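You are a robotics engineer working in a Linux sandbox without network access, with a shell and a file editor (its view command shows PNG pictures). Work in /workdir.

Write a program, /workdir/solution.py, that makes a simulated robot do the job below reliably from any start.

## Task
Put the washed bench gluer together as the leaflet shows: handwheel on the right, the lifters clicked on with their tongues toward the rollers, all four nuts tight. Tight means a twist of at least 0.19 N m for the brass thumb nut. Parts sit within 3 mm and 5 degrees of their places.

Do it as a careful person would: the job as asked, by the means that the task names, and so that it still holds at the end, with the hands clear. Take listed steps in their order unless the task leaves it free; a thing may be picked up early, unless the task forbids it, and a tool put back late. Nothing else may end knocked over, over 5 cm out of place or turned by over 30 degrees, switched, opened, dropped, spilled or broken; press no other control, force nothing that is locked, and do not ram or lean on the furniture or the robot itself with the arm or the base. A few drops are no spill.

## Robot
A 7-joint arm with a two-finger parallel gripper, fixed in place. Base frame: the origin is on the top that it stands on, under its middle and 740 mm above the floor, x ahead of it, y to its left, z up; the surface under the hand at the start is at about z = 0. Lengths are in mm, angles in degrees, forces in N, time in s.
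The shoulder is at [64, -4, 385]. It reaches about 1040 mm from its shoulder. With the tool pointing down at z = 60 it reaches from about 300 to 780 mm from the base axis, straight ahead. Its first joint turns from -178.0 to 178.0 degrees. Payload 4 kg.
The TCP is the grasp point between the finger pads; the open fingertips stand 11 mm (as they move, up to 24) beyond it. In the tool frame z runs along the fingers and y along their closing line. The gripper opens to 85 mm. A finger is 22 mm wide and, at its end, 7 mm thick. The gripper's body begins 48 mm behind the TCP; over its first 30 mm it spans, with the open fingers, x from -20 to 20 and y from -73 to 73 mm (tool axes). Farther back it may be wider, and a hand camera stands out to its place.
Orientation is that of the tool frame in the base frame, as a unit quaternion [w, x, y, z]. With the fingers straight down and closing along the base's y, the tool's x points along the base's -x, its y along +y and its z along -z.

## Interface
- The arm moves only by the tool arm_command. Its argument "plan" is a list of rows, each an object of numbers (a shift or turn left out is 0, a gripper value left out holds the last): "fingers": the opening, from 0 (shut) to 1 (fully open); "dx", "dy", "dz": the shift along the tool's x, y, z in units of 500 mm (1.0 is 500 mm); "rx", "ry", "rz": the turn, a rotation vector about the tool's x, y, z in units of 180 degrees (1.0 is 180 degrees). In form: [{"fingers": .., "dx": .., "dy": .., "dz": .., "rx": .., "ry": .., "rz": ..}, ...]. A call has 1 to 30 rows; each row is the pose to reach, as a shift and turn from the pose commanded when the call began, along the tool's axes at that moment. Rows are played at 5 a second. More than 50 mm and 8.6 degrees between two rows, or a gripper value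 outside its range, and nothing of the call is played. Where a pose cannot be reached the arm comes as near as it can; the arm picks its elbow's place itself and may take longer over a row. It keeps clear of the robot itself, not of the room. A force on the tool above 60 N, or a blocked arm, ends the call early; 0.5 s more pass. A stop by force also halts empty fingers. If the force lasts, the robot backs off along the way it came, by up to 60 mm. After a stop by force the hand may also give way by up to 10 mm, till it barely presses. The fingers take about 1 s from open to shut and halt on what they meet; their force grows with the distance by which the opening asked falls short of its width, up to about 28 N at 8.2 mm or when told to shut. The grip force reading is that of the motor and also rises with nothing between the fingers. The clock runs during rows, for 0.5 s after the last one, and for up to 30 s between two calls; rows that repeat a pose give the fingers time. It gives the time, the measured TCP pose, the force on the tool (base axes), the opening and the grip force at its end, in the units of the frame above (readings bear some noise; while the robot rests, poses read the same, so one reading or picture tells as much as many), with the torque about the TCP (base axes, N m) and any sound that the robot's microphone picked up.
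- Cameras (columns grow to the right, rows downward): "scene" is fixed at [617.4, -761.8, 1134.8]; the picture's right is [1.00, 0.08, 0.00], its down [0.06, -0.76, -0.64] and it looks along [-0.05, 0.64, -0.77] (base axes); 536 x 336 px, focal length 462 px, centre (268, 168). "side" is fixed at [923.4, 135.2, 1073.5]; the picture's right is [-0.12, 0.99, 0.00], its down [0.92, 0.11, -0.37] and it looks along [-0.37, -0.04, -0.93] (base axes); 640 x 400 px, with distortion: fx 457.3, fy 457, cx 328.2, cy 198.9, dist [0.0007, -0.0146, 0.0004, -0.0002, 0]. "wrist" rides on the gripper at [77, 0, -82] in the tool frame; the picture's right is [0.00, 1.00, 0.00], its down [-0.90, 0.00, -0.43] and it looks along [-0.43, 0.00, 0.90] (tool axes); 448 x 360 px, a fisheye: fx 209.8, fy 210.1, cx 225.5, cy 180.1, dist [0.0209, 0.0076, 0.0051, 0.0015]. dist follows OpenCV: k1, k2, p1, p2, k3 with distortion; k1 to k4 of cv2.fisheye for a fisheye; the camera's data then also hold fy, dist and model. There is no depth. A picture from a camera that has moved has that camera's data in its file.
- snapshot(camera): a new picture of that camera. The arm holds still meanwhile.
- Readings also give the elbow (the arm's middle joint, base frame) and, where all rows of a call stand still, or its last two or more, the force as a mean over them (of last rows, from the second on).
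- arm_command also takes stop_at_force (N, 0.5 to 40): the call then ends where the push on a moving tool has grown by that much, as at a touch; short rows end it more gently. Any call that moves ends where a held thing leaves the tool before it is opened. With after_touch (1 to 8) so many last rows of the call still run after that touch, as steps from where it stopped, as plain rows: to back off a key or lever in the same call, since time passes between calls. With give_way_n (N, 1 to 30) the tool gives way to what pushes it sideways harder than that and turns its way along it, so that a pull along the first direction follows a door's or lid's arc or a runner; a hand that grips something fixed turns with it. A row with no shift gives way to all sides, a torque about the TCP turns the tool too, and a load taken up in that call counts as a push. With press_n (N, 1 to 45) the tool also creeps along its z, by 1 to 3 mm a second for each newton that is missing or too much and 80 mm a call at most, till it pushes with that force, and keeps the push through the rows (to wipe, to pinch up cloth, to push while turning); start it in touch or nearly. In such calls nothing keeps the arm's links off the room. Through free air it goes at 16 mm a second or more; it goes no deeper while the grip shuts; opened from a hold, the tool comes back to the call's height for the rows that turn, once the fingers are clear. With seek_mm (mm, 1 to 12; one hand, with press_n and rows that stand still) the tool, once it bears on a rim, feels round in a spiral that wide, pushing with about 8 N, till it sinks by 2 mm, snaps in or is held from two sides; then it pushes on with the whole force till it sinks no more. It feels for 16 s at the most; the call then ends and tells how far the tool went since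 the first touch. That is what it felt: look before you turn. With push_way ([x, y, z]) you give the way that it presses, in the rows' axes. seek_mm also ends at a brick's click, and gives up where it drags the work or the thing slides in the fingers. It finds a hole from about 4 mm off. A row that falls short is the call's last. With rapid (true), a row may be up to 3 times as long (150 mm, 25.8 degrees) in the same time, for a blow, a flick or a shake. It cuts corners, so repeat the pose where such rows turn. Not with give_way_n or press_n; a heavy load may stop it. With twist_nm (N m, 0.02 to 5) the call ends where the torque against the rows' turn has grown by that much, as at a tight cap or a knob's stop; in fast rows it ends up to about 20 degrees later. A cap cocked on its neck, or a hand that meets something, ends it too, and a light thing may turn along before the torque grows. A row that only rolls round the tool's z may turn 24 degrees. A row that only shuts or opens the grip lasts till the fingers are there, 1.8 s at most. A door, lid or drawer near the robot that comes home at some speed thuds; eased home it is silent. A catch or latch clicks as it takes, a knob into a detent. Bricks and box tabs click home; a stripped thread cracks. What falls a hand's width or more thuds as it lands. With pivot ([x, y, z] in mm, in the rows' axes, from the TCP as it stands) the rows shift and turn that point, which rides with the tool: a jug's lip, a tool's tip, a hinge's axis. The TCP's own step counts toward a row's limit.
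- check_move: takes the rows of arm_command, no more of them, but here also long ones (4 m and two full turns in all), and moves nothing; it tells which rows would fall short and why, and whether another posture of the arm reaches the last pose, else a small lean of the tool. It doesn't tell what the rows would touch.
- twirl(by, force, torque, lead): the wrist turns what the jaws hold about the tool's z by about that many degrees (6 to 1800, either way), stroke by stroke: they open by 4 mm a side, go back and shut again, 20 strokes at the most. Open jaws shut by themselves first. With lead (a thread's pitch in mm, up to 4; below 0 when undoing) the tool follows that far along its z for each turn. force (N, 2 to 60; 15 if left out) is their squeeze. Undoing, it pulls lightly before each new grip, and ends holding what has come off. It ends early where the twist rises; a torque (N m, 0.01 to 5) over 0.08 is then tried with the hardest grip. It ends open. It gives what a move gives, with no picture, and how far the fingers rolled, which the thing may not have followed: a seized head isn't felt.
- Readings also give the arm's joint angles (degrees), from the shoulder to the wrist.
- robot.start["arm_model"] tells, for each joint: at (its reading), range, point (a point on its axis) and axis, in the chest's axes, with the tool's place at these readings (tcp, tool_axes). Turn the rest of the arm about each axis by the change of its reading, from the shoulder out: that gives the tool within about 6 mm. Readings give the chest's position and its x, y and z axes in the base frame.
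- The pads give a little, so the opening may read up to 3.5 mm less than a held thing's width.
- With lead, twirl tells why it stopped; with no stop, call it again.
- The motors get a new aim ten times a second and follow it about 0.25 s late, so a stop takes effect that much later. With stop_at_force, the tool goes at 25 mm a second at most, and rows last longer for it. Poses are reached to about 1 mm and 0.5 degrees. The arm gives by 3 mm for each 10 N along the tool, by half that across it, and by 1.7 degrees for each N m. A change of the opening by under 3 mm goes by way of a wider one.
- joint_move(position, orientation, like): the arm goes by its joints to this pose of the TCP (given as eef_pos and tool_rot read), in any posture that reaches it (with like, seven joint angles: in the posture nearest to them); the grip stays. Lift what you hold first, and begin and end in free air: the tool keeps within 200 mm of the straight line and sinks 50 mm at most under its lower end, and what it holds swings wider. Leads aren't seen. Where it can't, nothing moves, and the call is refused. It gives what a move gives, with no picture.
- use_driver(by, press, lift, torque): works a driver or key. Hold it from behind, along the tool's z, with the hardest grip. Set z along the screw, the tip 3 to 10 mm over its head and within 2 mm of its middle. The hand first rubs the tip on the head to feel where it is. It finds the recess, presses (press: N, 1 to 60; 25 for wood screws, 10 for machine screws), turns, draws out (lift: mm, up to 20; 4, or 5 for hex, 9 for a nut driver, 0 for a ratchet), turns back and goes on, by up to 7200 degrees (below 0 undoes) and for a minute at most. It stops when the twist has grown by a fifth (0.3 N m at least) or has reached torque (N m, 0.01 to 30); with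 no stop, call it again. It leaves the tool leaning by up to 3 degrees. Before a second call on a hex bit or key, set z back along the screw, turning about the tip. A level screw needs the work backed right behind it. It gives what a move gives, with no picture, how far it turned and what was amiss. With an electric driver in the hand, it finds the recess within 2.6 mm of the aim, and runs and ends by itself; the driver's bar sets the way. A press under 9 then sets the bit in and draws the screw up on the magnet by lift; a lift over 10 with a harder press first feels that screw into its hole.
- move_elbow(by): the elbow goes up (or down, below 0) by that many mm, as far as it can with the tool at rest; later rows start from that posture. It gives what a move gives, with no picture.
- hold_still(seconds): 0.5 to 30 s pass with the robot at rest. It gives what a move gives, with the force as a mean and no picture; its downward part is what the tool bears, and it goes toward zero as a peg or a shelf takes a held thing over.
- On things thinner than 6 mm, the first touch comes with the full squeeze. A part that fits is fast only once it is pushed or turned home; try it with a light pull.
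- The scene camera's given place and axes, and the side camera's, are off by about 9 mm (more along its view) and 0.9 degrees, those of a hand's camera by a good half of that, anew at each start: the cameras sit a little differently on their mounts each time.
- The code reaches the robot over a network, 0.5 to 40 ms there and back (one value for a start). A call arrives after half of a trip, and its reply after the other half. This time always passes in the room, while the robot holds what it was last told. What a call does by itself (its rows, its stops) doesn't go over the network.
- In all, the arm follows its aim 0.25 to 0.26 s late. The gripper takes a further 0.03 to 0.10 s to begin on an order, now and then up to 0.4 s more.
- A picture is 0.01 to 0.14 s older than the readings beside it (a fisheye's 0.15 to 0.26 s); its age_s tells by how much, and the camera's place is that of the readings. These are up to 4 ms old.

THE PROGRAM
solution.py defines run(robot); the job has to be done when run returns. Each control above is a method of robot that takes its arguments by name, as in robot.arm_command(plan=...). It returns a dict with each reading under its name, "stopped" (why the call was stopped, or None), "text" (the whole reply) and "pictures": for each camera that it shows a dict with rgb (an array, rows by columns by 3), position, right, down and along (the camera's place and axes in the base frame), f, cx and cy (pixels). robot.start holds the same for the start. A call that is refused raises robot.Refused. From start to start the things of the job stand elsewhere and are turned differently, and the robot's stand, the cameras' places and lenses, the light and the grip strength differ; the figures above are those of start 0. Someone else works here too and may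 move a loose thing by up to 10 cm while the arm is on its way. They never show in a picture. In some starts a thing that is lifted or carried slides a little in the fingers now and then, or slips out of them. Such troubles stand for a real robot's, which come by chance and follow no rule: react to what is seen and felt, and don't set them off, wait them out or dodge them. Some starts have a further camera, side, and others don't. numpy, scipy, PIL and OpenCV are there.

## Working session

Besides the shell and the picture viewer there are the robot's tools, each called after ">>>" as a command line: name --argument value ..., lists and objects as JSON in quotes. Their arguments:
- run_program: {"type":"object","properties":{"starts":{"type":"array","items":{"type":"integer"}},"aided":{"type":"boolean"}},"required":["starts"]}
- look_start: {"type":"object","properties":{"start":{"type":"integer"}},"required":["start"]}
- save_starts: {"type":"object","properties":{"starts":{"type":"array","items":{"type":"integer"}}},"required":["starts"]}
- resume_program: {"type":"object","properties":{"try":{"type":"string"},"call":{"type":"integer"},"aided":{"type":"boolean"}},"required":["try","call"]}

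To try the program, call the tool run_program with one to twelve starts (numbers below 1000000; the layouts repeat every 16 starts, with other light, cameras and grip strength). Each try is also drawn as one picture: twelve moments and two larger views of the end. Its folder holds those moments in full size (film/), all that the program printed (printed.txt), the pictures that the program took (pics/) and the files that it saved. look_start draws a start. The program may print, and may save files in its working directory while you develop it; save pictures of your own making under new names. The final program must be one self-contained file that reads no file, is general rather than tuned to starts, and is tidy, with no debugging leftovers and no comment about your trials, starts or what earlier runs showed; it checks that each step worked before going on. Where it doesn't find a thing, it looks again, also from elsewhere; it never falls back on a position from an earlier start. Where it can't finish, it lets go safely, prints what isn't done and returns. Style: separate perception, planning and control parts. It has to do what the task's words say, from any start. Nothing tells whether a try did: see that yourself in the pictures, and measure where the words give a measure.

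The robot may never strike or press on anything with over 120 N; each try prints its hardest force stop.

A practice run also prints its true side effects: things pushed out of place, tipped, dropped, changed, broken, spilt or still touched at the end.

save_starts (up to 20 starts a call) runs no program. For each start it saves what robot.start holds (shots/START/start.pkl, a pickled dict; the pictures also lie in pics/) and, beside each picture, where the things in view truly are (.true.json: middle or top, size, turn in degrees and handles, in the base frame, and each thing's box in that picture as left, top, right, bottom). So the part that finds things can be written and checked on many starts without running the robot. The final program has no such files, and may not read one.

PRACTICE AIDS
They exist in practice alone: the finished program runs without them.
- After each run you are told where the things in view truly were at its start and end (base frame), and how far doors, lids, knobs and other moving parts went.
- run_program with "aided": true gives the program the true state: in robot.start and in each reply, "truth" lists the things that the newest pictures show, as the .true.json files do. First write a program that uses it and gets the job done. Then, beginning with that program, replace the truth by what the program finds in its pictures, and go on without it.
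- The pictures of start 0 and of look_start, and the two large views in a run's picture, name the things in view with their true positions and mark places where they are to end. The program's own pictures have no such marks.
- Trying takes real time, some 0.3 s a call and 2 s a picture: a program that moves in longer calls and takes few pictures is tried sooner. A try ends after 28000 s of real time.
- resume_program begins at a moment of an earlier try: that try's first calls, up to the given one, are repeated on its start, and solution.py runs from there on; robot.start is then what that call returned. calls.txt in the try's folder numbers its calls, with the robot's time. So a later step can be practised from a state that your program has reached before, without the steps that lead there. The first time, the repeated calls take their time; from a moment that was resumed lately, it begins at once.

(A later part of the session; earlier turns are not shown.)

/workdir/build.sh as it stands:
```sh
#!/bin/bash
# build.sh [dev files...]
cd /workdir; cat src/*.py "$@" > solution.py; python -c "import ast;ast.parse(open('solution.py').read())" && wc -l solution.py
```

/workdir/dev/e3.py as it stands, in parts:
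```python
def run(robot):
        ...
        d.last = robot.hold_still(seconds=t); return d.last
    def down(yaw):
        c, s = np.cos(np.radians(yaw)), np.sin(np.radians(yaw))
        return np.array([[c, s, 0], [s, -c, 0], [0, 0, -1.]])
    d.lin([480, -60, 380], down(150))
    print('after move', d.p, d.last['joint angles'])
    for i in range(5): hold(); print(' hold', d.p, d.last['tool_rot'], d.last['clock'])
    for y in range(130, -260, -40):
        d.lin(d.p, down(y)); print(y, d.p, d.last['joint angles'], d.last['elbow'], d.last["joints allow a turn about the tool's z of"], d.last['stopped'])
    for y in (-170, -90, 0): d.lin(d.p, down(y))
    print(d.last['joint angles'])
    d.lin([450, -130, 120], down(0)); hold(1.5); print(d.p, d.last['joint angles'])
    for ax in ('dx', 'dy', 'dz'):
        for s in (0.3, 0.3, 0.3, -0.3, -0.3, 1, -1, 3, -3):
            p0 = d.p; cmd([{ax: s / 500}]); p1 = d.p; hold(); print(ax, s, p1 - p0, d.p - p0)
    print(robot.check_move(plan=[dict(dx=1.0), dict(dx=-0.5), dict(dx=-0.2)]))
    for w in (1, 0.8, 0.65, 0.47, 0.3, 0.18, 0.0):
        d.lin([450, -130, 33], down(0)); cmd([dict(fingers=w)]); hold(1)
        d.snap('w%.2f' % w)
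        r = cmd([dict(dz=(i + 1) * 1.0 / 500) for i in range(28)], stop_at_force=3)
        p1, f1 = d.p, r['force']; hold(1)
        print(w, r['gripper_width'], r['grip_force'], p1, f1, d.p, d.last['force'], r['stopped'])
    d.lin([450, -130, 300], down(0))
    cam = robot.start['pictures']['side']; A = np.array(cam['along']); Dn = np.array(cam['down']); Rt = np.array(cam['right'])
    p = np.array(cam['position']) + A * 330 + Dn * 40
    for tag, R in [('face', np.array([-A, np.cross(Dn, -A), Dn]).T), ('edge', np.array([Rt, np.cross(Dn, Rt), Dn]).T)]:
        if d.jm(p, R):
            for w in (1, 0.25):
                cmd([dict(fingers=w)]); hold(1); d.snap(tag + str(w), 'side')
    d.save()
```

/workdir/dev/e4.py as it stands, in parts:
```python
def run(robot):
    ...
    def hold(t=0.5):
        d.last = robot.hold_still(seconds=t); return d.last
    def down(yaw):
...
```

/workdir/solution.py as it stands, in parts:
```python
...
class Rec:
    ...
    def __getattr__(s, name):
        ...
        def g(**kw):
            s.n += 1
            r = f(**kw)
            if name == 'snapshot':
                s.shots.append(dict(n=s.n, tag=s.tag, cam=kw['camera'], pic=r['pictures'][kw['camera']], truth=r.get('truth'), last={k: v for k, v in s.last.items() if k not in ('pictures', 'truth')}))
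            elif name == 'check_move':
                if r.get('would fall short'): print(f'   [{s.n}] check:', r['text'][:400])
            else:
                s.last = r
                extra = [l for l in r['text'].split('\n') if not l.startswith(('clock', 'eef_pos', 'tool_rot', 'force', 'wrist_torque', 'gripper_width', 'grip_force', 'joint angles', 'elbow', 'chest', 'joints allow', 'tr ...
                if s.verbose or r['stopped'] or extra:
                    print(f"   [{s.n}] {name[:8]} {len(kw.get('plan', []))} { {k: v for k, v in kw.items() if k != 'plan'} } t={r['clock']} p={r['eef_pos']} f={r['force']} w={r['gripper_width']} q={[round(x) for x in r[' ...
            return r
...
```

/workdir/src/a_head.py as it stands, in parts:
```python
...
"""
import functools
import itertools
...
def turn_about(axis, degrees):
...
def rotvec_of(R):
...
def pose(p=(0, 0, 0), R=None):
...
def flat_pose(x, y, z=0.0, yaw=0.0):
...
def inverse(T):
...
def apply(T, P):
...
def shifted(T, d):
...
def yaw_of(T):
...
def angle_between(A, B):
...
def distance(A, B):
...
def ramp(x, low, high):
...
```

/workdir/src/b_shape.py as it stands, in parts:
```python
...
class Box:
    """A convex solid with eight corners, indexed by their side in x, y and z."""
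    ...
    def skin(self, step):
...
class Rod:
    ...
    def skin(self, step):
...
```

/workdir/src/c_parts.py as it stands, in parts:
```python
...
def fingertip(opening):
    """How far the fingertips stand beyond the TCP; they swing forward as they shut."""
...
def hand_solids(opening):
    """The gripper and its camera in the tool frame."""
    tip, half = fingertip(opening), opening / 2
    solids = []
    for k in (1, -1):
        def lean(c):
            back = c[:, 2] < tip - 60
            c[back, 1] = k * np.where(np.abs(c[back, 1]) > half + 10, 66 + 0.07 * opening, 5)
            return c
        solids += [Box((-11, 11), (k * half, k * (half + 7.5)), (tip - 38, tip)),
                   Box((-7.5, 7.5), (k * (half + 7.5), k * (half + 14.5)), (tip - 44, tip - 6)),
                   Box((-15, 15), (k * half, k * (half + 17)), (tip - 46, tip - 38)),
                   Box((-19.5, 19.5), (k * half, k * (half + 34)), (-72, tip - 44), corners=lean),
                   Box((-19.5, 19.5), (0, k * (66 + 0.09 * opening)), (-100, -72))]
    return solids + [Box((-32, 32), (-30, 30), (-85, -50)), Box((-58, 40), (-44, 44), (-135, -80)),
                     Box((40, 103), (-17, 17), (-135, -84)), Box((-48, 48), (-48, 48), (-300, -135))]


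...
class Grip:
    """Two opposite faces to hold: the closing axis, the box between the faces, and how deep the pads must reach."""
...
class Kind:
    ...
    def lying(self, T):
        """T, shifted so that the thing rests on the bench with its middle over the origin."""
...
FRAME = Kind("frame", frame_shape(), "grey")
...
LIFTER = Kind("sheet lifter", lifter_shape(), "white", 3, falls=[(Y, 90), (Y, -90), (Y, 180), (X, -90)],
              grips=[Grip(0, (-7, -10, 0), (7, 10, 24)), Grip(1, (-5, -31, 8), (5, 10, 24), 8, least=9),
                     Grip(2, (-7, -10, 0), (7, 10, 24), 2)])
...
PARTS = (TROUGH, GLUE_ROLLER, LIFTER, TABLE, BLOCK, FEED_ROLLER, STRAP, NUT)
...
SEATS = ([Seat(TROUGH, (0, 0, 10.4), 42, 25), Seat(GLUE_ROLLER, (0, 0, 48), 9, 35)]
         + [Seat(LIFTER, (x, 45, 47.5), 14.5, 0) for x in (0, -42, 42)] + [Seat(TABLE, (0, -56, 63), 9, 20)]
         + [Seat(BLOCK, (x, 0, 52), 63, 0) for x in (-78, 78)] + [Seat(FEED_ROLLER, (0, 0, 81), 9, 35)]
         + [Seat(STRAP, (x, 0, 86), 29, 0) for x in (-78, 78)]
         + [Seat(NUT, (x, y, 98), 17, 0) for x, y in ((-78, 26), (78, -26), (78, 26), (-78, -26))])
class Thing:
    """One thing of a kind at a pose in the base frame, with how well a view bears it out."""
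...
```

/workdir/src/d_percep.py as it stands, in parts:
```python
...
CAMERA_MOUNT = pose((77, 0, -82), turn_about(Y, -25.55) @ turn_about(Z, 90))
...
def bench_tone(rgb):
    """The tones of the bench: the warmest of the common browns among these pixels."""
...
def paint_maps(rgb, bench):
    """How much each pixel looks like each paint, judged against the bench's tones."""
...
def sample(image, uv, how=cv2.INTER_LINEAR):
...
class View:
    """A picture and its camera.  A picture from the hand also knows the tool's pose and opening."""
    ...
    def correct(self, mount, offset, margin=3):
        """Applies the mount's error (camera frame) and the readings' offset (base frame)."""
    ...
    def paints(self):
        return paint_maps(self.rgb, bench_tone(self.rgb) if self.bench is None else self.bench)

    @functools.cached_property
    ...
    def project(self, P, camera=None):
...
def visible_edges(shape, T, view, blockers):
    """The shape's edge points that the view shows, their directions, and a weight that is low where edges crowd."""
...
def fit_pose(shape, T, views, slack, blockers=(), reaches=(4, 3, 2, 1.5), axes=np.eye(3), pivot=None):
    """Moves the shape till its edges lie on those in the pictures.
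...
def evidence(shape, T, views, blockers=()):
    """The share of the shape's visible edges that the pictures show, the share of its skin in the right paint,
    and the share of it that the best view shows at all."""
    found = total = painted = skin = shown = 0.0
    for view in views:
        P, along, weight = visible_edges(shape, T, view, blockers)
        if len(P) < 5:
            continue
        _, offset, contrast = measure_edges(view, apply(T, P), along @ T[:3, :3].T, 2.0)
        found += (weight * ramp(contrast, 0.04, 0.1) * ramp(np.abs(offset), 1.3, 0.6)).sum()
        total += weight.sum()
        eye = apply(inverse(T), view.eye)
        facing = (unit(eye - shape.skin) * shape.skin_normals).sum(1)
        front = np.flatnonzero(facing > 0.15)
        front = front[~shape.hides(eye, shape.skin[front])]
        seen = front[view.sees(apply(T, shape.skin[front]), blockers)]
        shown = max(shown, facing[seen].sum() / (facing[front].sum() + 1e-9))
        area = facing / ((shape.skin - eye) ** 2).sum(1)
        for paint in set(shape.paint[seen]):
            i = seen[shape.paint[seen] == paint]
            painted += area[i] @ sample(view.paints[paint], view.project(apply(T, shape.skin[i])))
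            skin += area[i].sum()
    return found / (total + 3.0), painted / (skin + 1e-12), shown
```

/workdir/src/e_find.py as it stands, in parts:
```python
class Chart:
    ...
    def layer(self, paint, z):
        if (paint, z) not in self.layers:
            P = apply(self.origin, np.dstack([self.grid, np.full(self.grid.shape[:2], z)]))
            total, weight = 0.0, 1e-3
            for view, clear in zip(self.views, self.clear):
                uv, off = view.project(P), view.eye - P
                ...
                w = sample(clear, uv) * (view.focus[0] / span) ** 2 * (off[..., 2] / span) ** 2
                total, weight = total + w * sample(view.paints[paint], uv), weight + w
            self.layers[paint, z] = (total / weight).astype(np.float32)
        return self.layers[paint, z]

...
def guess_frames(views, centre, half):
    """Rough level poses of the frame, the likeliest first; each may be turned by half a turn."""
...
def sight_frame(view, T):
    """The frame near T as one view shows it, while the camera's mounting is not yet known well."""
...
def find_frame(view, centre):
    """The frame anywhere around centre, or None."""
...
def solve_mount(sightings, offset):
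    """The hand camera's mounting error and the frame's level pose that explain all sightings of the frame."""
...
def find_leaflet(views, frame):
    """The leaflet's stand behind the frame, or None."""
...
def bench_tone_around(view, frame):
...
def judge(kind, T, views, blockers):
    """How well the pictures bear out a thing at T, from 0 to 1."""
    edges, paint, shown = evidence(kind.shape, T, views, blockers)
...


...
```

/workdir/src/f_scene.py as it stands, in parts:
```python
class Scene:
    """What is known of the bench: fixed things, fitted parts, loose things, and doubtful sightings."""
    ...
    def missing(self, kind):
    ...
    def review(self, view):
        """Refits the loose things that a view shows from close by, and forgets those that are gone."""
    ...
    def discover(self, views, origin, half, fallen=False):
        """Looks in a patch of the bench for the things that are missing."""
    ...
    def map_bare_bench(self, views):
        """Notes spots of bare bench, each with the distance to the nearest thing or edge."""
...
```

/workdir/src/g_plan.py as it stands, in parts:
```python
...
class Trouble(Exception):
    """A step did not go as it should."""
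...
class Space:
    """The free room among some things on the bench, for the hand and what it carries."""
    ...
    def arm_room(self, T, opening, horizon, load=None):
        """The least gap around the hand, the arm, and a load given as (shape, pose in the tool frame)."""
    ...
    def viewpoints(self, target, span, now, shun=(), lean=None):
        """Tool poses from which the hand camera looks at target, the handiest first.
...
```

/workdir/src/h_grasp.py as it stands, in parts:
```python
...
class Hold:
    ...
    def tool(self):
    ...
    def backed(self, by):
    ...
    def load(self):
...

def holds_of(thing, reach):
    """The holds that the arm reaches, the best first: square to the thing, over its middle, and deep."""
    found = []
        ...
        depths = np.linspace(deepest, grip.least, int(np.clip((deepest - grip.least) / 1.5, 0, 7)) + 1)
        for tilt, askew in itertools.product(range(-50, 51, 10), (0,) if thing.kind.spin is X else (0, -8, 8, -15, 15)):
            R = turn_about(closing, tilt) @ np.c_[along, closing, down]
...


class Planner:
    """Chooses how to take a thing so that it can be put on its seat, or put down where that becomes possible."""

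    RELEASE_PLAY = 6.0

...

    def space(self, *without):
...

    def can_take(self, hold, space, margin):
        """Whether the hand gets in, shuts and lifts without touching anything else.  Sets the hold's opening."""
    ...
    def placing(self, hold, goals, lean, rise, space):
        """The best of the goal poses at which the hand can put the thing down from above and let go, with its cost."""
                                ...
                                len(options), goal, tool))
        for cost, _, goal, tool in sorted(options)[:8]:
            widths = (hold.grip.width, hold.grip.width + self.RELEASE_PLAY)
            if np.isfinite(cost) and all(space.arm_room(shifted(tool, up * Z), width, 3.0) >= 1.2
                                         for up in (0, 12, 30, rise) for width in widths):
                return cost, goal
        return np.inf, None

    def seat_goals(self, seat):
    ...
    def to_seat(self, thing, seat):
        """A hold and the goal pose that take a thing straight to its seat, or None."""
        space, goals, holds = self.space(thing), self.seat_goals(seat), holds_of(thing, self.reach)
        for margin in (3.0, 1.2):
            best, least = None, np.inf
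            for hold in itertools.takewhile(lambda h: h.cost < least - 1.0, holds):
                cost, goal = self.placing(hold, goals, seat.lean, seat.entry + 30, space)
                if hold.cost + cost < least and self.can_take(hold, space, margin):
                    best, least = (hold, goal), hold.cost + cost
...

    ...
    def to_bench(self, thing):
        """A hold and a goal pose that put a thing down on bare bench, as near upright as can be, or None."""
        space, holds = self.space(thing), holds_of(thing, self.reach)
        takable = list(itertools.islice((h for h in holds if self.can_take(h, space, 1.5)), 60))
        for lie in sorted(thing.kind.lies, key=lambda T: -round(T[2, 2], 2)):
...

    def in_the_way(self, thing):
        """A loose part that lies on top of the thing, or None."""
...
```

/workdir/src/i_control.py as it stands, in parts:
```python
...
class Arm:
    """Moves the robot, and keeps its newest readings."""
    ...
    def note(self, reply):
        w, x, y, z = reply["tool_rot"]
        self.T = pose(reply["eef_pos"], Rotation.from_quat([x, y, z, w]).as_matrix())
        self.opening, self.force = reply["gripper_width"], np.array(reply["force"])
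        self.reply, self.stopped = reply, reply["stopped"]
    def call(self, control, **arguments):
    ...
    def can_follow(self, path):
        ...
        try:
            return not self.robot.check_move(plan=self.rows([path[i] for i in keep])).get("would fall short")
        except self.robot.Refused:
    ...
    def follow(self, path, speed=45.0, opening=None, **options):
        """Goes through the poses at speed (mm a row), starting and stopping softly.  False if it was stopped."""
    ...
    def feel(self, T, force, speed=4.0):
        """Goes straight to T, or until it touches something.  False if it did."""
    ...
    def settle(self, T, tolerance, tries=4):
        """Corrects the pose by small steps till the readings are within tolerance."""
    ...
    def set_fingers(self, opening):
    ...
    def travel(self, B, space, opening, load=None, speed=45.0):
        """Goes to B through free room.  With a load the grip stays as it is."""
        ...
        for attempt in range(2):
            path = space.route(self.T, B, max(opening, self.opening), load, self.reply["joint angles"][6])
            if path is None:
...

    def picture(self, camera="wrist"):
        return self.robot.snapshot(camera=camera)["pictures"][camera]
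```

```bash
cd /workdir && python - <<'EOF'
p='src/h_grasp.py'; s=open(p).read()
s=s.replace('''        for cost, _, goal, tool in sorted(options)[:8]:
            widths = (hold.grip.width, hold.grip.width + self.RELEASE_PLAY)
            if np.isfinite(cost) and all(space.arm_room(shifted(tool, up * Z), width, 3.0) >= 1.2
                                         for up in (0, 12, 30, rise) for width in widths):
                return cost, goal
        return np.inf, None
''','''        for cost, _, goal, tool in sorted(o for o in options if np.isfinite(o[0]))[:8]:
            least = 3.5
            for up, play in itertools.product((0, 12, 30, rise), (0, self.RELEASE_PLAY)):
                if least >= 1.2:
                    least = min(least, space.arm_room(shifted(tool, up * Z), hold.grip.width + play, 3.5) + 0.15 * play)
            if least >= 1.2:
                return cost + ramp(least, 3.5, 1.2), goal
        return np.inf, None
''')
s=s.replace("RELEASE_PLAY = 6.0","RELEASE_PLAY = 5.0")
s=s.replace('''        for margin in (3.0, 1.2):
            best, least = None, np.inf
            for hold in itertools.takewhile(lambda h: h.cost < least - 1.0, holds):
                cost, goal = self.placing(hold, goals, seat.lean, seat.entry + 30, space)
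''','''        placings = {}
        for margin in (3.0, 1.2):
            best, least = None, np.inf
            for hold in itertools.takewhile(lambda h: h.cost < least - 0.3, holds):
                key = (hold.in_hand.round(1) + 0.0).tobytes()
                if key not in placings:
                    placings[key] = self.placing(hold, goals, seat.lean, seat.entry + 30, space)
                cost, goal = placings[key]
''')
open(p,'w').write(s)
p='src/c_parts.py'; s=open(p).read()
s=s.replace('''        def lean(c):
            back = c[:, 2] < tip - 60
            c[back, 1] = k * np.where(np.abs(c[back, 1]) > half + 10, 66 + 0.07 * opening, 5)
            return c
''','''        def link(thickness, near, far):
            def lean(c):
                back = c[:, 2] < tip - 60
                c[back, 1] = k * np.where(np.abs(c[back, 1]) > half + 10, far, 5)
                return c
            return Box((-thickness, thickness), (k * half, k * near), (-72, tip - 44), corners=lean)
''')
s=s.replace('''                   Box((-19.5, 19.5), (k * half, k * (half + 34)), (-72, tip - 44), corners=lean),
''','''                   link(19.5, half + 22, 34), link(14, half + 34, 66 + 0.07 * opening),
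''')
s=s.replace("grips=[Grip(0, (-7, -10, 0), (7, 10, 24)),","grips=[Grip(0, (-7, -10, 0), (7, 10, 24), 0, (0, -3, 3, -6, 6)),")
open(p,'w').write(s)
EOF
cd dev; (timeout 550 python t8.py 0 1 2 3 11 12 13 > /tmp/a.txt 2>&1 &  timeout 550 python t8.py 4 5 7 9 14 15 6 > /tmp/b.txt 2>&1; wait); cat /tmp/a.txt /tmp/b.txt | sed 's/ l0\/0//g; s/ | /|/g'
```

```text
0 1049 trou:g0 c1|roll:g0 l15/0 c2|lift:g0 c3|lift:g0 l8/0 c9|lift:g0 c4|tabl:g1 c1|bloc:g0 c1|bloc:g0 c2|roll:g0 l18/10 c3|stra:stage(r879 l30 c5) g1 c4|stra:g1 c4|nut:g0 c1|nut:g0 c2|nut:stage(r836 l20 c3) g0 c1|nut:stage(r953 l40 c7) g0 c1
1 1093 trou:g0 l10/10 c4|roll:g0 c0|lift:g0 c3|lift:g0 c3|lift:g0 c3|tabl:g2 c1|bloc:g0 c1|bloc:g0 l15/0 c14|roll:g0 c0|stra:g1 c4|stra:g0 l8/0 c10|nut:g0 c1|nut:g0 c1|nut:g0 c1|nut:g0 c1
2 1094 trou:g1 c1|roll:g0 c0|lift:g0 c3|lift:g0 c3|lift:g0 c3|tabl:g1 c1|bloc:g0 c3|bloc:g0 c2|roll:g0 c0|stra:g0 l8/0 c10|stra:g1 c4|nut:g0 c1|nut:g0 c1|nut:g0 c1|nut:g0 c1
3 1012 trou:g0 c1|roll:g0 c0|lift:g0 c3|lift:g0 c3|lift:g0 c3|tabl:g1 c1|bloc:g0 l15/0 c16|bloc:g0 c2|roll:g0 c0|stra:g0 l8/0 c10|stra:g0 l8/0 c11|nut:g0 c1|nut:g0 c1|nut:g0 c1|nut:g0 l8/0 c9
11 1055 trou:g0 c2|roll:g0 c0|lift:g0 c3|lift:g0 c3|lift:g0 c3|tabl:g1 c1|bloc:g0 c1|bloc:g0 c2|roll:g0 c0|stra:g1 c4|stra:g1 c4|nut:g0 c1|nut:g0 c1|nut:g0 c1|nut:g0 c1
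12 857 trou:g1 l10/10 c4|roll:g0 l10/10 c4|lift:g0 c3|lift:g0 c3|lift:g0 c4|tabl:g1 c1|bloc:g0 c1|bloc:g0 c2|roll:g0 c1|stra:g0 c4|stra:g1 c4|nut:g0 c1|nut:g0 c1|nut:g0 c1|none
13 1077 trou:g1 l10/10 c4|roll:g0 c2|lift:g0 c3|lift:g0 c3|lift:g0 c4|tabl:g1 c1|bloc:g0 c1|bloc:g0 l8/0 c8|roll:g0 c0|stra:g1 c4|stra:g1 c4|nut:g0 c1|nut:g0 c1|nut:g0 c1|nut:g0 l8/0 c8
4 1043 trou:g0 c1|roll:g0 l15/0 c2|lift:g0 c3|lift:g0 l8/0 c9|lift:g0 c3|tabl:g1 c1|bloc:g0 c3|bloc:g0 l15/0 c16|roll:g0 l18/10 c3|stra:g1 c4|stra:stage(r861 l20 c3) g1 c4|nut:g0 c1|nut:g0 c1|nut:stage(r840 l20 c3) g0 c1|nut:stage(r900 l30 c4) g0 c1
5 948 trou:g1 c1|roll:g0 l15/0 c2|lift:g0 c3|lift:g0 c3|lift:g0 c3|tabl:g2 c1|bloc:g0 c1|bloc:stage(r978 l50 c12) g0 c2|roll:g0 l15/0 c3|stra:g1 c5|stra:g1 c4|nut:g0 c2|nut:g0 l8/0 c10|nut:g0 c1|nut:stage(r852 l20 c3) g0 c1
7 1074 trou:g0 c1|roll:g0 l15/0 c2|lift:g0 c3|lift:g0 c3|lift:g0 c3|tabl:g2 c1|bloc:g0 c1|bloc:stage(r912 l30 c9) g0 c2|roll:g0 l15/0 c3|stra:g1 c4|stra:g1 c4|nut:g0 c1|nut:g0 l8/0 c8|nut:stage(r828 l20 c3) g0 c1|nut:stage(r900 l30 c4) g0 c1
9 1009 trou:g0 c1|roll:g0 c0|lift:g0 c3|lift:g0 l8/0 c9|lift:g0 c3|tabl:g2 c1|bloc:g0 c1|bloc:g0 c2|roll:g0 c0|stra:g1 c4|stra:g1 c4|nut:g0 c1|nut:g0 c1|nut:g0 c1|nut:g0 l8/0 c8
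14 1254 trou:g1 l25/20 c18|roll:g0 l10/10 c2|lift:g0 c4|lift:g0 c3|lift:g0 c3|tabl:g1 c2|bloc:g0 c1|bloc:g0 c2|roll:g0 l10/10 c2|stra:g0 l8/0 c10|stra:g1 c4|nut:g0 c1|nut:g0 c1|nut:g0 c1|nut:g0 c1
15 1019 trou:g0 c1|roll:g0 l15/0 c2|lift:g0 c3|lift:g0 c3|lift:g0 c3|tabl:g1 c1|bloc:stage(r884 l30 c8) g0 c1|bloc:g0 c3|roll:STAND g0 l25/20 c5|stra:g1 c5|stra:g1 c4|nut:g0 c1|nut:g0 c1|nut:g0 c2|nut:g0 c1
6 987 trou:g1 c1|roll:g0 c0|lift:g0 l15/0 c15|lift:g0 c3|lift:g0 c4|tabl:g1 c1|bloc:g0 c3|bloc:g0 c2|roll:g0 c0|stra:g0 c4|stra:g1 c4|nut:g0 c1|nut:g0 c1|nut:g0 c1|nut:g0 c1
```

```bash
cd /workdir && python - <<'EOF'
p='src/h_grasp.py'; s=open(p).read()
s=s.replace("def holds_of(thing, reach):\n    \"\"\"The holds that the arm reaches, the best first: square to the thing, over its middle, and deep.\"\"\"",
"def holds_of(thing, reach, askews=(0,)):\n    \"\"\"The holds that the arm reaches, the best first: square to the thing, over its middle, and deep.\n\n    askews: angles by which the pads may lean against the faces; the thing then tips into line as they shut.\n    \"\"\"")
s=s.replace("(0,) if thing.kind.spin is X else (0, -8, 8, -15, 15))","(0,) if thing.kind.spin is X else askews)")
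s=s.replace("space, holds = self.space(thing), holds_of(thing, self.reach)\n        takable","space, holds = self.space(thing), holds_of(thing, self.reach, (0, -8, 8, -15, 15))\n        takable")
open(p,'w').write(s)
p='src/i_control.py'; s=open(p).read()
s=s.replace('''    def picture(self, camera="wrist"):
        return self.robot''','''    def picture(self, camera="wrist"):
        self.call("hold_still", seconds=0.6)
        return self.robot''')
open(p,'w').write(s)
p='src/d_percep.py'; s=open(p).read()
s=s.replace('''        return paint_maps(self.rgb, bench_tone(self.rgb) if self.bench is None else self.bench)
''','''        maps = paint_maps(self.rgb, bench_tone(self.rgb) if self.bench is None else self.bench)
        return {paint: (255 * m).astype(np.uint8) for paint, m in maps.items()}

    def paint_at(self, paint, uv):
        return sample(self.paints[paint], uv) / 255
''')
s=s.replace("sample(view.paints[paint], view.project(apply(T, shape.skin[i])))","view.paint_at(paint, view.project(apply(T, shape.skin[i])))")
open(p,'w').write(s)
p='src/e_find.py'; s=open(p).read()
s=s.replace("sample(view.paints[paint], uv)","view.paint_at(paint, uv)")
open(p,'w').write(s)
EOF
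cat > src/j_eyes.py <<'EOF'


class Eyes:
    """Takes the hand camera to where it is needed, and keeps the scene up to date."""

    SURVEY = (((-200, 50), (-170, -130), (170, -130), (200, 50)), ((380, 50), (370, -110), (-370, -110), (-380, 50)),
              ((-550, 50), (-540, -110), (540, -110), (550, 50)), ((680, -30), (0, -250), (-680, -30), (0, 150)))

    def __init__(self, arm, scene):
        self.arm, self.scene = arm, scene
        self.mount, self.offset, self.tone = np.eye(4), np.zeros(3), None

    def view(self):
        view = View(self.arm.picture(), self.arm.opening, self.tone)
        view.correct(self.mount, self.offset)
        return view

    def look(self, target, span, level=0.0, shun=(), lean=None):
        """A view of target from about span away, or None.  The hand keeps above level."""
        space = Space(self.arm.reach, self.scene.things(), level)
        for T in itertools.islice(space.viewpoints(target, span, self.arm.T, shun, lean), 3):
            with contextlib.suppress(Trouble):
                self.arm.travel(T, space, Arm.FULL_OPENING)
                return self.view()
        return None

    def find_station(self):
        """Finds the frame and the leaflet behind it, from high above."""
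        start = [View(p, self.arm.opening if name == "wrist" else None) for name, p in self.arm.robot.start["pictures"].items()]
        around = [turn_about(Z, bearing) @ (480, 0, 0) for bearing in (0, 40, 80, -40, -80)]
        for place in [T[:3, 3] for T in guess_frames(start, (300, 0), 800)[:2]] + around:
            view = self.look(place, 450, 270.0)
            frame = view and find_frame(view, place)
            if frame:
                break
        else:
            raise Trouble("the gluer's frame is nowhere to be seen")
        self.tone, self.scene.frame = bench_tone_around(view, frame), frame
        self.scene.fixed.append(frame)
        views = [view]
        for x in (0, -250, 250):
            views += filter(None, [self.look(apply(frame.T, (x, 270, 120)), 380, 270.0)])
            leaflet = find_leaflet(views, frame)
            if leaflet and leaflet.score > 0.3:
                break
        if leaflet:
            self.scene.fixed.append(leaflet)
        return self.calibrate(views, leaflet)

    def calibrate(self, views, leaflet):
        """Measures the frame's pose and the camera's mounting from several sides.  Returns all views taken."""
        frame, shun, offsets = self.scene.frame, [], []
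        sightings = [Thing(FRAME, frame.T, view=frame.view)]
        for lean in ((0, 0), (16, -8), (0, -25), (-16, -8), (0, -12)):
            view = self.look(apply(frame.T, 30 * Z), 240, 0.0, shun, lean)
            if view:
                views.append(view)
                shun.append(view.pose[:3, 2])
                offsets.append(self.arm.T[:3, 3] - apply(view.given, inverse(CAMERA_MOUNT)[:3, 3]))
                self.offset = np.median(offsets, 0)
                sighting = sight_frame(view, frame.T)
                sightings += [sighting] * (sighting.score > 0.55)
                self.mount, frame.T = solve_mount(sightings, self.offset)
        if len(sightings) < 4:
            raise Trouble("the frame cannot be measured")
        for view in views:
            view.bench = self.tone
            view.__dict__.pop("paints", None)
            view.correct(self.mount, self.offset)
        if leaflet:
            leaflet.T = max(leaflet, find_leaflet(views[:3], frame) or leaflet, key=lambda t: t.score).T
        return views

    def survey(self, views, kinds, fallen=False):
        """Looks over the bench in widening rings till all things of these kinds are known."""
        frame = self.scene.frame
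        for number, ring in enumerate(self.SURVEY):
            if any(self.scene.missing(kind) > 0 for kind in kinds):
                views += filter(None, [self.look(apply(frame.T, (x, y, 0)), 270) for x, y in ring])
                self.scene.discover(views, frame.T @ pose(-30 * Y), (400 + 150 * number, 330), fallen)
        return views

    def inspect(self, point):
        """Looks closely at a place, for things in any way of lying."""
        view = self.look(point, 190)
        if view:
            self.scene.review(view)
            self.scene.discover([view], flat_pose(*point[:2]), (170, 170), fallen=True)

    def locate(self, kind):
        """The loose things of a kind; if none is known, it looks at the doubtful places and then everywhere."""
        def known():
            return [t for t in self.scene.loose if t.kind is kind]
        for attempt in range(2):
            hints = sorted((t for t in self.scene.hints if t.kind is kind), key=lambda t: -t.score)
            while hints and not known():
                place = hints[0].middle
                self.inspect(place)
                hints = [t for t in hints if np.linalg.norm(t.middle - place) > 60]
            if known():
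                return known()
            self.scene.hints = [t for t in self.scene.hints if t.kind is not kind]
            if not attempt:
                self.survey([], [kind], fallen=True)
        raise Trouble(f"no {kind.name} is to be seen")

    def see_held(self, hold):
        """Measures how the thing sits in the fingers.  Returns how well the picture bears that out."""
        view = self.view()
        shape, others = hold.thing.shape, self.scene.things()
        T = fit_pose(shape, view.tool @ hold.in_hand, [view], (3, 0.5, 3, 2, 5, 2), others, (6, 4, 3, 2, 1.5, 1.5),
                     view.tool[:3, :3], apply(inverse(hold.in_hand), fingertip(hold.grip.width) * Z - 6 * Z))
        score = judge(hold.thing.kind, T, [view], others)
        return inverse(view.tool) @ T, score, view
EOF
cat > src/k_job.py <<'EOF'


class Job:
    """Fits the parts one by one, and checks each."""

    def __init__(self, robot):
        self.arm, self.scene = Arm(robot), Scene()
        self.eyes, self.planner = Eyes(self.arm, self.scene), Planner(self.arm.reach, self.scene)
        self.hold = None

    def get_to_know_bench(self):
        self.scene.map_bare_bench(self.eyes.survey(self.eyes.find_station(), PARTS))

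    def take(self, thing, plan):
        """Picks a thing up as plan(thing) says, after a close look.  Returns the goal pose of that plan."""
        arm, choice = self.arm, plan(thing)
        for _ in range(4):
            if choice is None:
                return None
            (hold, goal), before = choice, thing.T
            arm.travel(hold.backed(hold.HOVER), self.planner.space(), Arm.FULL_OPENING)
            view = self.eyes.view()
            self.scene.review(view)
            self.scene.discover([view], flat_pose(*thing.middle[:2]), (150, 150), thing not in self.scene.loose)
            if thing not in self.scene.loose:
                raise Trouble(f"the {thing.kind.name} is no longer where it was")
            log("hover", thing.kind.name, thing.middle, "moved", distance(before, thing.T), angle_between(before, thing.T), "score", thing.score)
            if (distance(before, thing.T) < 5 and angle_between(before, thing.T) < 5
                    and self.planner.can_take(hold, self.planner.space(thing), 1.0)):
                break
            choice = plan(thing)
        else:
            raise Trouble(f"the {thing.kind.name} cannot be made out")
        arm.follow([hold.backed(hold.HOVER - 10)], 6.0, hold.opening)
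        reached = arm.feel(hold.backed(12), 6.0, 5.0) and arm.feel(hold.tool, 4.0, 3.0)
        if not reached and distance(arm.T, hold.tool) > 2.5:
            arm.follow([hold.backed(hold.HOVER)], 15.0)
            raise Trouble(f"the fingers met something beside the {thing.kind.name}")
        arm.settle(hold.tool, 0.8)
        off = apply(inverse(arm.T), hold.tool[:3, 3])
        arm.set_fingers(0)
        hold.in_hand = shifted(hold.in_hand, off * (1, 0, 1))
        self.scene.loose.remove(thing)
        self.hold = hold
        log("grip", arm.opening, hold.grip.width, "off", off, "force", arm.force)
        arm.follow([shifted(arm.T, 45 * Z)], 8.0)
        self.check_held()
        return goal

    def check_held(self):
        in_hand, score, view = self.eyes.see_held(self.hold)
        d = in_hand @ inverse(self.hold.in_hand)
        log("held", score, "shift", apply(in_hand, self.hold.thing.kind.middle) - apply(self.hold.in_hand, self.hold.thing.kind.middle),
            "turn", np.degrees(rotvec_of(d[:3, :3])), "w", self.arm.opening, "force", self.arm.force)
        show(view, [Thing(self.hold.thing.kind, view.tool @ self.hold.in_hand), Thing(self.hold.thing.kind, view.tool @ in_hand)])
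        if score > 0.4:
            self.hold.in_hand = in_hand
        return view

    def tool_for(self, goal, rise=0.0):
        return shifted(goal @ inverse(self.hold.in_hand), rise * Z)

    def height_over(self, goal):
        middle = self.hold.thing.kind.middle
        return (apply(self.arm.T @ self.hold.in_hand, middle) - apply(goal, middle))[2]

    def carry(self, goal, rise):
        self.arm.travel(self.tool_for(goal, rise), self.planner.space(), self.hold.grip.width, self.hold.load, 30.0)
        return self.check_held()

    def let_go(self):
        """Opens the fingers a little and draws the hand up.  Returns the thing where it was left."""
        hold, self.hold = self.hold, None
        thing = Thing(hold.thing.kind, self.arm.T @ hold.in_hand)
        self.arm.set_fingers(hold.grip.width + Planner.RELEASE_PLAY)
        self.arm.feel(shifted(self.arm.T, 30 * Z), 8.0, 5.0)
        self.arm.follow([shifted(self.arm.T, 30 * Z)], 15.0)
        return thing

    def put_down(self, goal):
        self.carry(goal, 40)
        self.arm.feel(self.tool_for(goal, 6), 4.0, 5.0) and self.arm.feel(self.tool_for(goal, -6), 2.5, 1.5)
        log("put down at", self.height_over(goal), self.arm.force)
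        thing = self.let_go()
        thing.T = goal
        self.scene.loose.append(thing)

    def fetch(self, seat):
        """Gets a part for this seat into the hand, held so that it can be fitted.  Returns its goal pose."""
        for _ in range(6):
            things = self.eyes.locate(seat.kind)
            thing = min(things, key=lambda t: (self.planner.in_the_way(t) is not None, distance(t.T, self.scene.frame.T)))
            cover = self.planner.in_the_way(thing)
            goal = None if cover else self.take(thing, lambda t: self.planner.to_seat(t, seat))
            if goal is not None:
                return goal
            goal = self.take(cover or thing, self.planner.to_bench)
            if goal is None:
                raise Trouble(f"the fingers cannot get at the {(cover or thing).kind.name}")
            self.put_down(goal)
        raise Trouble(f"the {seat.kind.name} cannot be held as it needs to be")
EOF
sed -i 's/^import functools/import contextlib\nimport functools/' src/a_head.py
cat > dev/rec.py <<'EOF'


# ---- dev recorder
import pickle, time, os, sys, traceback, io, glob
np.set_printoptions(suppress=True, precision=2, linewidth=170)
REC = None
def log(*a):
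    print(f'[{REC.n}]', *[round(float(x), 2) if isinstance(x, (float, np.floating)) else x for x in a])
def show(v, things, name=None, width=None):
    centre = things[0].middle; width = width or max(90, 2.3 * things[0].shape.radius); size = 400
    c = v.project(np.array([centre], float))[0]; k = size / (width * v.focus[0] / np.linalg.norm(v.eye - centre))
    M = np.array([[k, 0, size / 2 - k * c[0]], [0, k, size / 2 - k * c[1]]]); im = cv2.warpAffine(v.rgb, M, (size, size), flags=cv2.INTER_CUBIC).clip(0, 255).astype(np.uint8)
    for n, t in enumerate(things):
        P, _, w = visible_edges(t.shape, t.T, v, ())
        for u in v.project(apply(t.T, P)) * k + M[:, 2]: cv2.circle(im, tuple((u * 8).round().astype(int)), 5, [(255, 0, 0), (0, 255, 0), (0, 120, 255)][n % 3], -1, cv2.LINE_AA, 3)
    cv2.putText(im, f'{REC.n} {name or ""}', (4, 16), 0, 0.5, (255, 255, 0), 1)
    cv2.imwrite(f'o_{REC.n:04d}{name or ""}.png', im[..., ::-1])
class Rec:
    def __init__(s, robot, verbose=False):
        global REC; REC = s
        s._r = robot; s.start = robot.start; s.Refused = robot.Refused; s.n = 0; s.last = robot.start; s.verbose = verbose
    def __getattr__(s, name):
        f = getattr(s._r, name)
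        def g(**kw):
            s.n += 1
            r = f(**kw)
            if name == 'snapshot':
                pickle.dump(dict(pic=r['pictures'][kw['camera']], truth=r.get('truth'), last={k: v for k, v in s.last.items() if k not in ('pictures', 'truth')}), open(f's_{s.n:04d}.pkl', 'wb'))
            elif name == 'check_move':
                if r.get('would fall short'): print(f'   [{s.n}] check:', r['text'][:300].replace('\n', ' '))
            else:
                s.last = r
                extra = [l for l in r['text'].split('\n') if not l.startswith(('clock', 'eef_pos', 'tool_rot', 'force', 'wrist_torque', 'gripper_width', 'grip_force', 'joint angles', 'elbow', 'chest', 'joints allow', 'truth'))]
                if s.verbose or r['stopped'] or extra:
                    print(f"   [{s.n}] {name[:8]} {len(kw.get('plan', []))} { {k: v for k, v in kw.items() if k != 'plan'} } t={r['clock']} p={r['eef_pos']} f={r['force']} m={r['wrist_torque']} w={r['gripper_width']} q7={round(r['joint angles'][6])}", ' | '.join(extra)[:300])
            return r
        return g
_OBJ = {k: v for k, v in globals().items() if isinstance(v, Kind)}
_OBJ.update({k + '.shape': v.shape for k, v in list(_OBJ.items())})
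_OBJ.update({f'{k}.grip{i}': g for k, v in list(_OBJ.items()) if isinstance(v, Kind) for i, g in enumerate(v.grips)})
_OBJ.update({c.__name__: c for c in list(globals().values()) if isinstance(c, type) and c.__module__ == Thing.__module__})
_OBJ.update({f'seat{i}': s for i, s in enumerate(SEATS)})
_IDS = {id(v): k for k, v in _OBJ.items()}
class _P(pickle.Pickler):
    def persistent_id(s, o):
        if isinstance(o, (View, Rec)): return 'none'
        return _IDS.get(id(o))
class _U(pickle.Unpickler):
    def persistent_load(s, k): return _OBJ.get(k)
def checkpoint(job, tag, **extra):
    job.arm.call('hold_still', seconds=0.5)
    with open(f'c_{REC.n:04d}_{tag}.pkl', 'wb') as f:
        pickle.dump(dict(n=REC.n, pos=job.arm.reply['eef_pos'], clock=job.arm.reply['clock'], q=job.arm.reply['joint angles']), f)
        _P(f).dump((job, extra))
    log('CHECKPOINT', tag)
def restore(robot):
    best = None
    for p in sorted(glob.glob('/workdir/runs/*/c_*.pkl')):
        h = pickle.load(open(p, 'rb'))
        d = np.linalg.norm(np.subtract(h['pos'], robot.start['eef_pos'])) + np.abs(np.subtract(h['q'], robot.start['joint angles'])).sum() + abs(h['clock'] - robot.start['clock'])
        if best is None or d <= best[0]: best = d, p
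    with open(best[1], 'rb') as f:
        h = pickle.load(f); job, extra = _U(f).load()
    robot.n = h['n']; job.arm.robot = robot; job.arm.note(robot.start); log('RESTORED', best)
    return job, extra
def dev(main):
    def run(robot):
        out = sys.stdout; sys.stdout = open('log.txt', 'w', buffering=1); t0 = time.time(); r = Rec(robot); end = 'ok'
        try: end = main(r) or end
        except Exception as e: traceback.print_exc(file=sys.stdout); end = repr(e)
        sys.stdout = out; print(end, 'real', round(time.time() - t0), 'calls', r.n)
    return run
EOF
cat > dev/e6.py <<'EOF'

def insert(job, seat, goal):
    arm = job.arm
    view = job.carry(goal, seat.entry + 25)
    F = job.scene.frame; held = Thing(seat.kind, view.tool @ job.hold.in_hand)
    T = fit_pose(FRAME.shape, F.T, [view], (2, 2, 0, 0, 0, 1), job.scene.fitted + [held], (2.5, 2, 1.5, 1.5), pivot=seat.place[:3, 3])
    log('frame refit', apply(inverse(F.T), apply(T, seat.place[:3, 3])) - seat.place[:3, 3], yaw_of(inverse(F.T) @ T), np.round(evidence(FRAME.shape, T, [view], job.scene.fitted + [held]), 2))
    arm.feel(job.tool_for(goal, seat.entry + 4), 5.0, 5.0)
    arm.settle(job.tool_for(goal, seat.entry + 4), 0.4)
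    checkpoint(job, f'over{SEATS.index(seat)}', seat=seat, goal=goal)
    REC.verbose = True
    ok = arm.feel(job.tool_for(goal, -3), 5.0, 2.0)
    log('down', ok, job.height_over(goal), arm.force, apply(inverse(goal), (arm.T @ job.hold.in_hand)[:3, 3]))
    REC.verbose = False
    if job.height_over(goal) > 2: return False
    thing = job.let_go()
    arm.set_fingers(85)
    view = job.eyes.view()
    T = fit_pose(seat.kind.shape, goal, [view], (3, 3, 3, 3, 3, 3), job.scene.things(), (4, 3, 2, 1.5, 1.5))
    log('verify', apply(inverse(goal), apply(T, seat.kind.middle)) - seat.kind.middle, angle_between(T, goal), judge(seat.kind, T, [view], job.scene.things()))
    show(view, [Thing(seat.kind, goal), Thing(seat.kind, T)])
    job.scene.fitted.append(Thing(seat.kind, goal))
    return True

@dev
def run(robot):
    if robot.start['clock'] < 1:
        job = Job(robot)
        job.get_to_know_bench()
        log('frame', job.scene.frame.T[:3, 3], yaw_of(job.scene.frame.T), 'mount', job.eyes.mount[:3, 3], job.eyes.offset)
        for t in job.scene.fixed[2:] + job.scene.loose: log(t.kind.name, t.middle, yaw_of(t.T), t.score)
        checkpoint(job, 'survey')
    else:
        job, extra = restore(robot)
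    for seat in SEATS[len(job.scene.fitted):3]:
        goal = job.fetch(seat)
        if not insert(job, seat, goal): return 'blocked'
        checkpoint(job, f'done{SEATS.index(seat)}')
EOF
./build.sh dev/rec.py dev/e6.py
```

```text
1643 solution.py
```

>>> run_program --starts '[0]'

```text
start 0: the program ran to its end; ended at 16 s after 12 calls; force stops 0; side effects: none; picture: runs/012_start0/film.png
truly, at the start (base frame, mm): glue trough middle [304.0, -152.0, 14.0], turned 72.0 degrees; brass glue roller middle [301.0, 37.0, 25.0], turned -30.0 degrees; rubber feed roller middle [236.0, 68.0, 24.0], turned -30.0 degrees; blue bearing block middle [668.0, 143.0, 17.0], turned -53.0 degrees; black top strap middle [775.0, 414.0, 6.0], turned 153.0 degrees; blue bearing block middle [717.0, 260.0, 17.0], turned -38.0 degrees; black top strap middle [588.0, 67.0, 6.0], turned 93.0 degrees; feed table middle [626.0, 447.0, 22.0], turned 53.0 degrees; brass thumb nut middle [661.0, 200.0, 6.0], turned 121.0 degrees; brass thumb nut middle [682.0, 339.0, 6.0], turned 6.0 degrees; brass thumb nut middle [805.0, 226.0, 6.0], turned 138.0 degrees; brass thumb nut middle [814.0, 496.0, 6.0], turned 102.0 degrees; white sheet lifter middle [437.0, -10.0, 12.0], turned 97.0 degrees; white sheet lifter middle [542.0, 95.0, 12.0], turned 135.0 degrees; white sheet lifter middle [752.0, 164.0, 12.0], turned 17.0 degrees; leaflet middle [316.0, 422.0, 133.0], turned 53.0 degrees
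truly, at the end (base frame, mm): glue trough middle [304.0, -152.0, 14.0], turned 72.0 degrees; brass glue roller middle [301.0, 37.0, 25.0], turned -30.0 degrees; rubber feed roller middle [236.0, 68.0, 24.0], turned -30.0 degrees; blue bearing block middle [668.0, 143.0, 17.0], turned -53.0 degrees; black top strap middle [775.0, 414.0, 6.0], turned 153.0 degrees; blue bearing block middle [717.0, 260.0, 17.0], turned -38.0 degrees; black top strap middle [588.0, 67.0, 6.0], turned 93.0 degrees; feed table middle [626.0, 447.0, 22.0], turned 53.0 degrees; brass thumb nut middle [661.0, 200.0, 6.0], turned 121.0 degrees; brass thumb nut middle [682.0, 339.0, 6.0], turned 6.0 degrees; brass thumb nut middle [805.0, 226.0, 6.0], turned 138.0 degrees; brass thumb nut middle [814.0, 496.0, 6.0], turned 102.0 degrees; white sheet lifter middle [437.0, -10.0, 12.0], turned 97.0 degrees; white sheet lifter middle [542.0, 95.0, 12.0], turned 135.0 degrees; white sheet lifter middle [752.0, 164.0, 12.0], turned 17.0 degrees; leaflet middle [316.0, 422.0, 133.0], turned 53.0 degrees
TypeError("can't multiply sequence by non-int of type 'numpy.bool'") real 19 calls 12
```

```bash
cd /workdir && sed -i 's/                sightings += \[sighting\] \* (sighting.score > 0.55)/                if sighting.score > 0.55:\n                    sightings.append(sighting)/' src/j_eyes.py && ./build.sh dev/rec.py dev/e6.py; wc -l src/*
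```

```text
1644 solution.py
   83 src/a_head.py
  132 src/b_shape.py
  203 src/c_parts.py
  230 src/d_percep.py
  195 src/e_find.py
   53 src/f_scene.py
  139 src/g_plan.py
  169 src/h_grasp.py
  114 src/i_control.py
  115 src/j_eyes.py
  101 src/k_job.py
 1534 total
```

>>> run_program --starts '[0]'

```text
start 0: the program ran to its end; ended at 183 s after 123 calls; force stops 0; side effects: gluer trough is still touched; picture: runs/013_start0/film.png
truly, at the start (base frame, mm): glue trough middle [304.0, -152.0, 14.0], turned 72.0 degrees; brass glue roller middle [301.0, 37.0, 25.0], turned -30.0 degrees; rubber feed roller middle [236.0, 68.0, 24.0], turned -30.0 degrees; blue bearing block middle [668.0, 143.0, 17.0], turned -53.0 degrees; black top strap middle [775.0, 414.0, 6.0], turned 153.0 degrees; blue bearing block middle [717.0, 260.0, 17.0], turned -38.0 degrees; black top strap middle [588.0, 67.0, 6.0], turned 93.0 degrees; feed table middle [626.0, 447.0, 22.0], turned 53.0 degrees; brass thumb nut middle [661.0, 200.0, 6.0], turned 121.0 degrees; brass thumb nut middle [682.0, 339.0, 6.0], turned 6.0 degrees; brass thumb nut middle [805.0, 226.0, 6.0], turned 138.0 degrees; brass thumb nut middle [814.0, 496.0, 6.0], turned 102.0 degrees; white sheet lifter middle [437.0, -10.0, 12.0], turned 97.0 degrees; white sheet lifter middle [542.0, 95.0, 12.0], turned 135.0 degrees; white sheet lifter middle [752.0, 164.0, 12.0], turned 17.0 degrees; leaflet middle [316.0, 422.0, 133.0], turned 53.0 degrees
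truly, at the end (base frame, mm): glue trough middle [492.0, 194.0, 53.0], turned 47.0 degrees; brass glue roller middle [301.0, 37.0, 25.0], turned -30.0 degrees; rubber feed roller middle [236.0, 68.0, 24.0], turned -30.0 degrees; blue bearing block middle [668.0, 143.0, 17.0], turned -53.0 degrees; black top strap middle [775.0, 414.0, 6.0], turned 153.0 degrees; blue bearing block middle [717.0, 260.0, 17.0], turned -38.0 degrees; black top strap middle [588.0, 67.0, 6.0], turned 93.0 degrees; feed table middle [626.0, 447.0, 22.0], turned 53.0 degrees; brass thumb nut middle [661.0, 200.0, 6.0], turned 121.0 degrees; brass thumb nut middle [682.0, 339.0, 6.0], turned 6.0 degrees; brass thumb nut middle [805.0, 226.0, 6.0], turned 138.0 degrees; brass thumb nut middle [814.0, 496.0, 6.0], turned 102.0 degrees; white sheet lifter middle [437.0, -10.0, 12.0], turned 97.0 degrees; white sheet lifter middle [542.0, 95.0, 12.0], turned 135.0 degrees; white sheet lifter middle [752.0, 164.0, 12.0], turned 17.0 degrees; roller rest middle [268.0, 49.0, 14.0], turned 60.0 degrees
blocked real 133 calls 123
```

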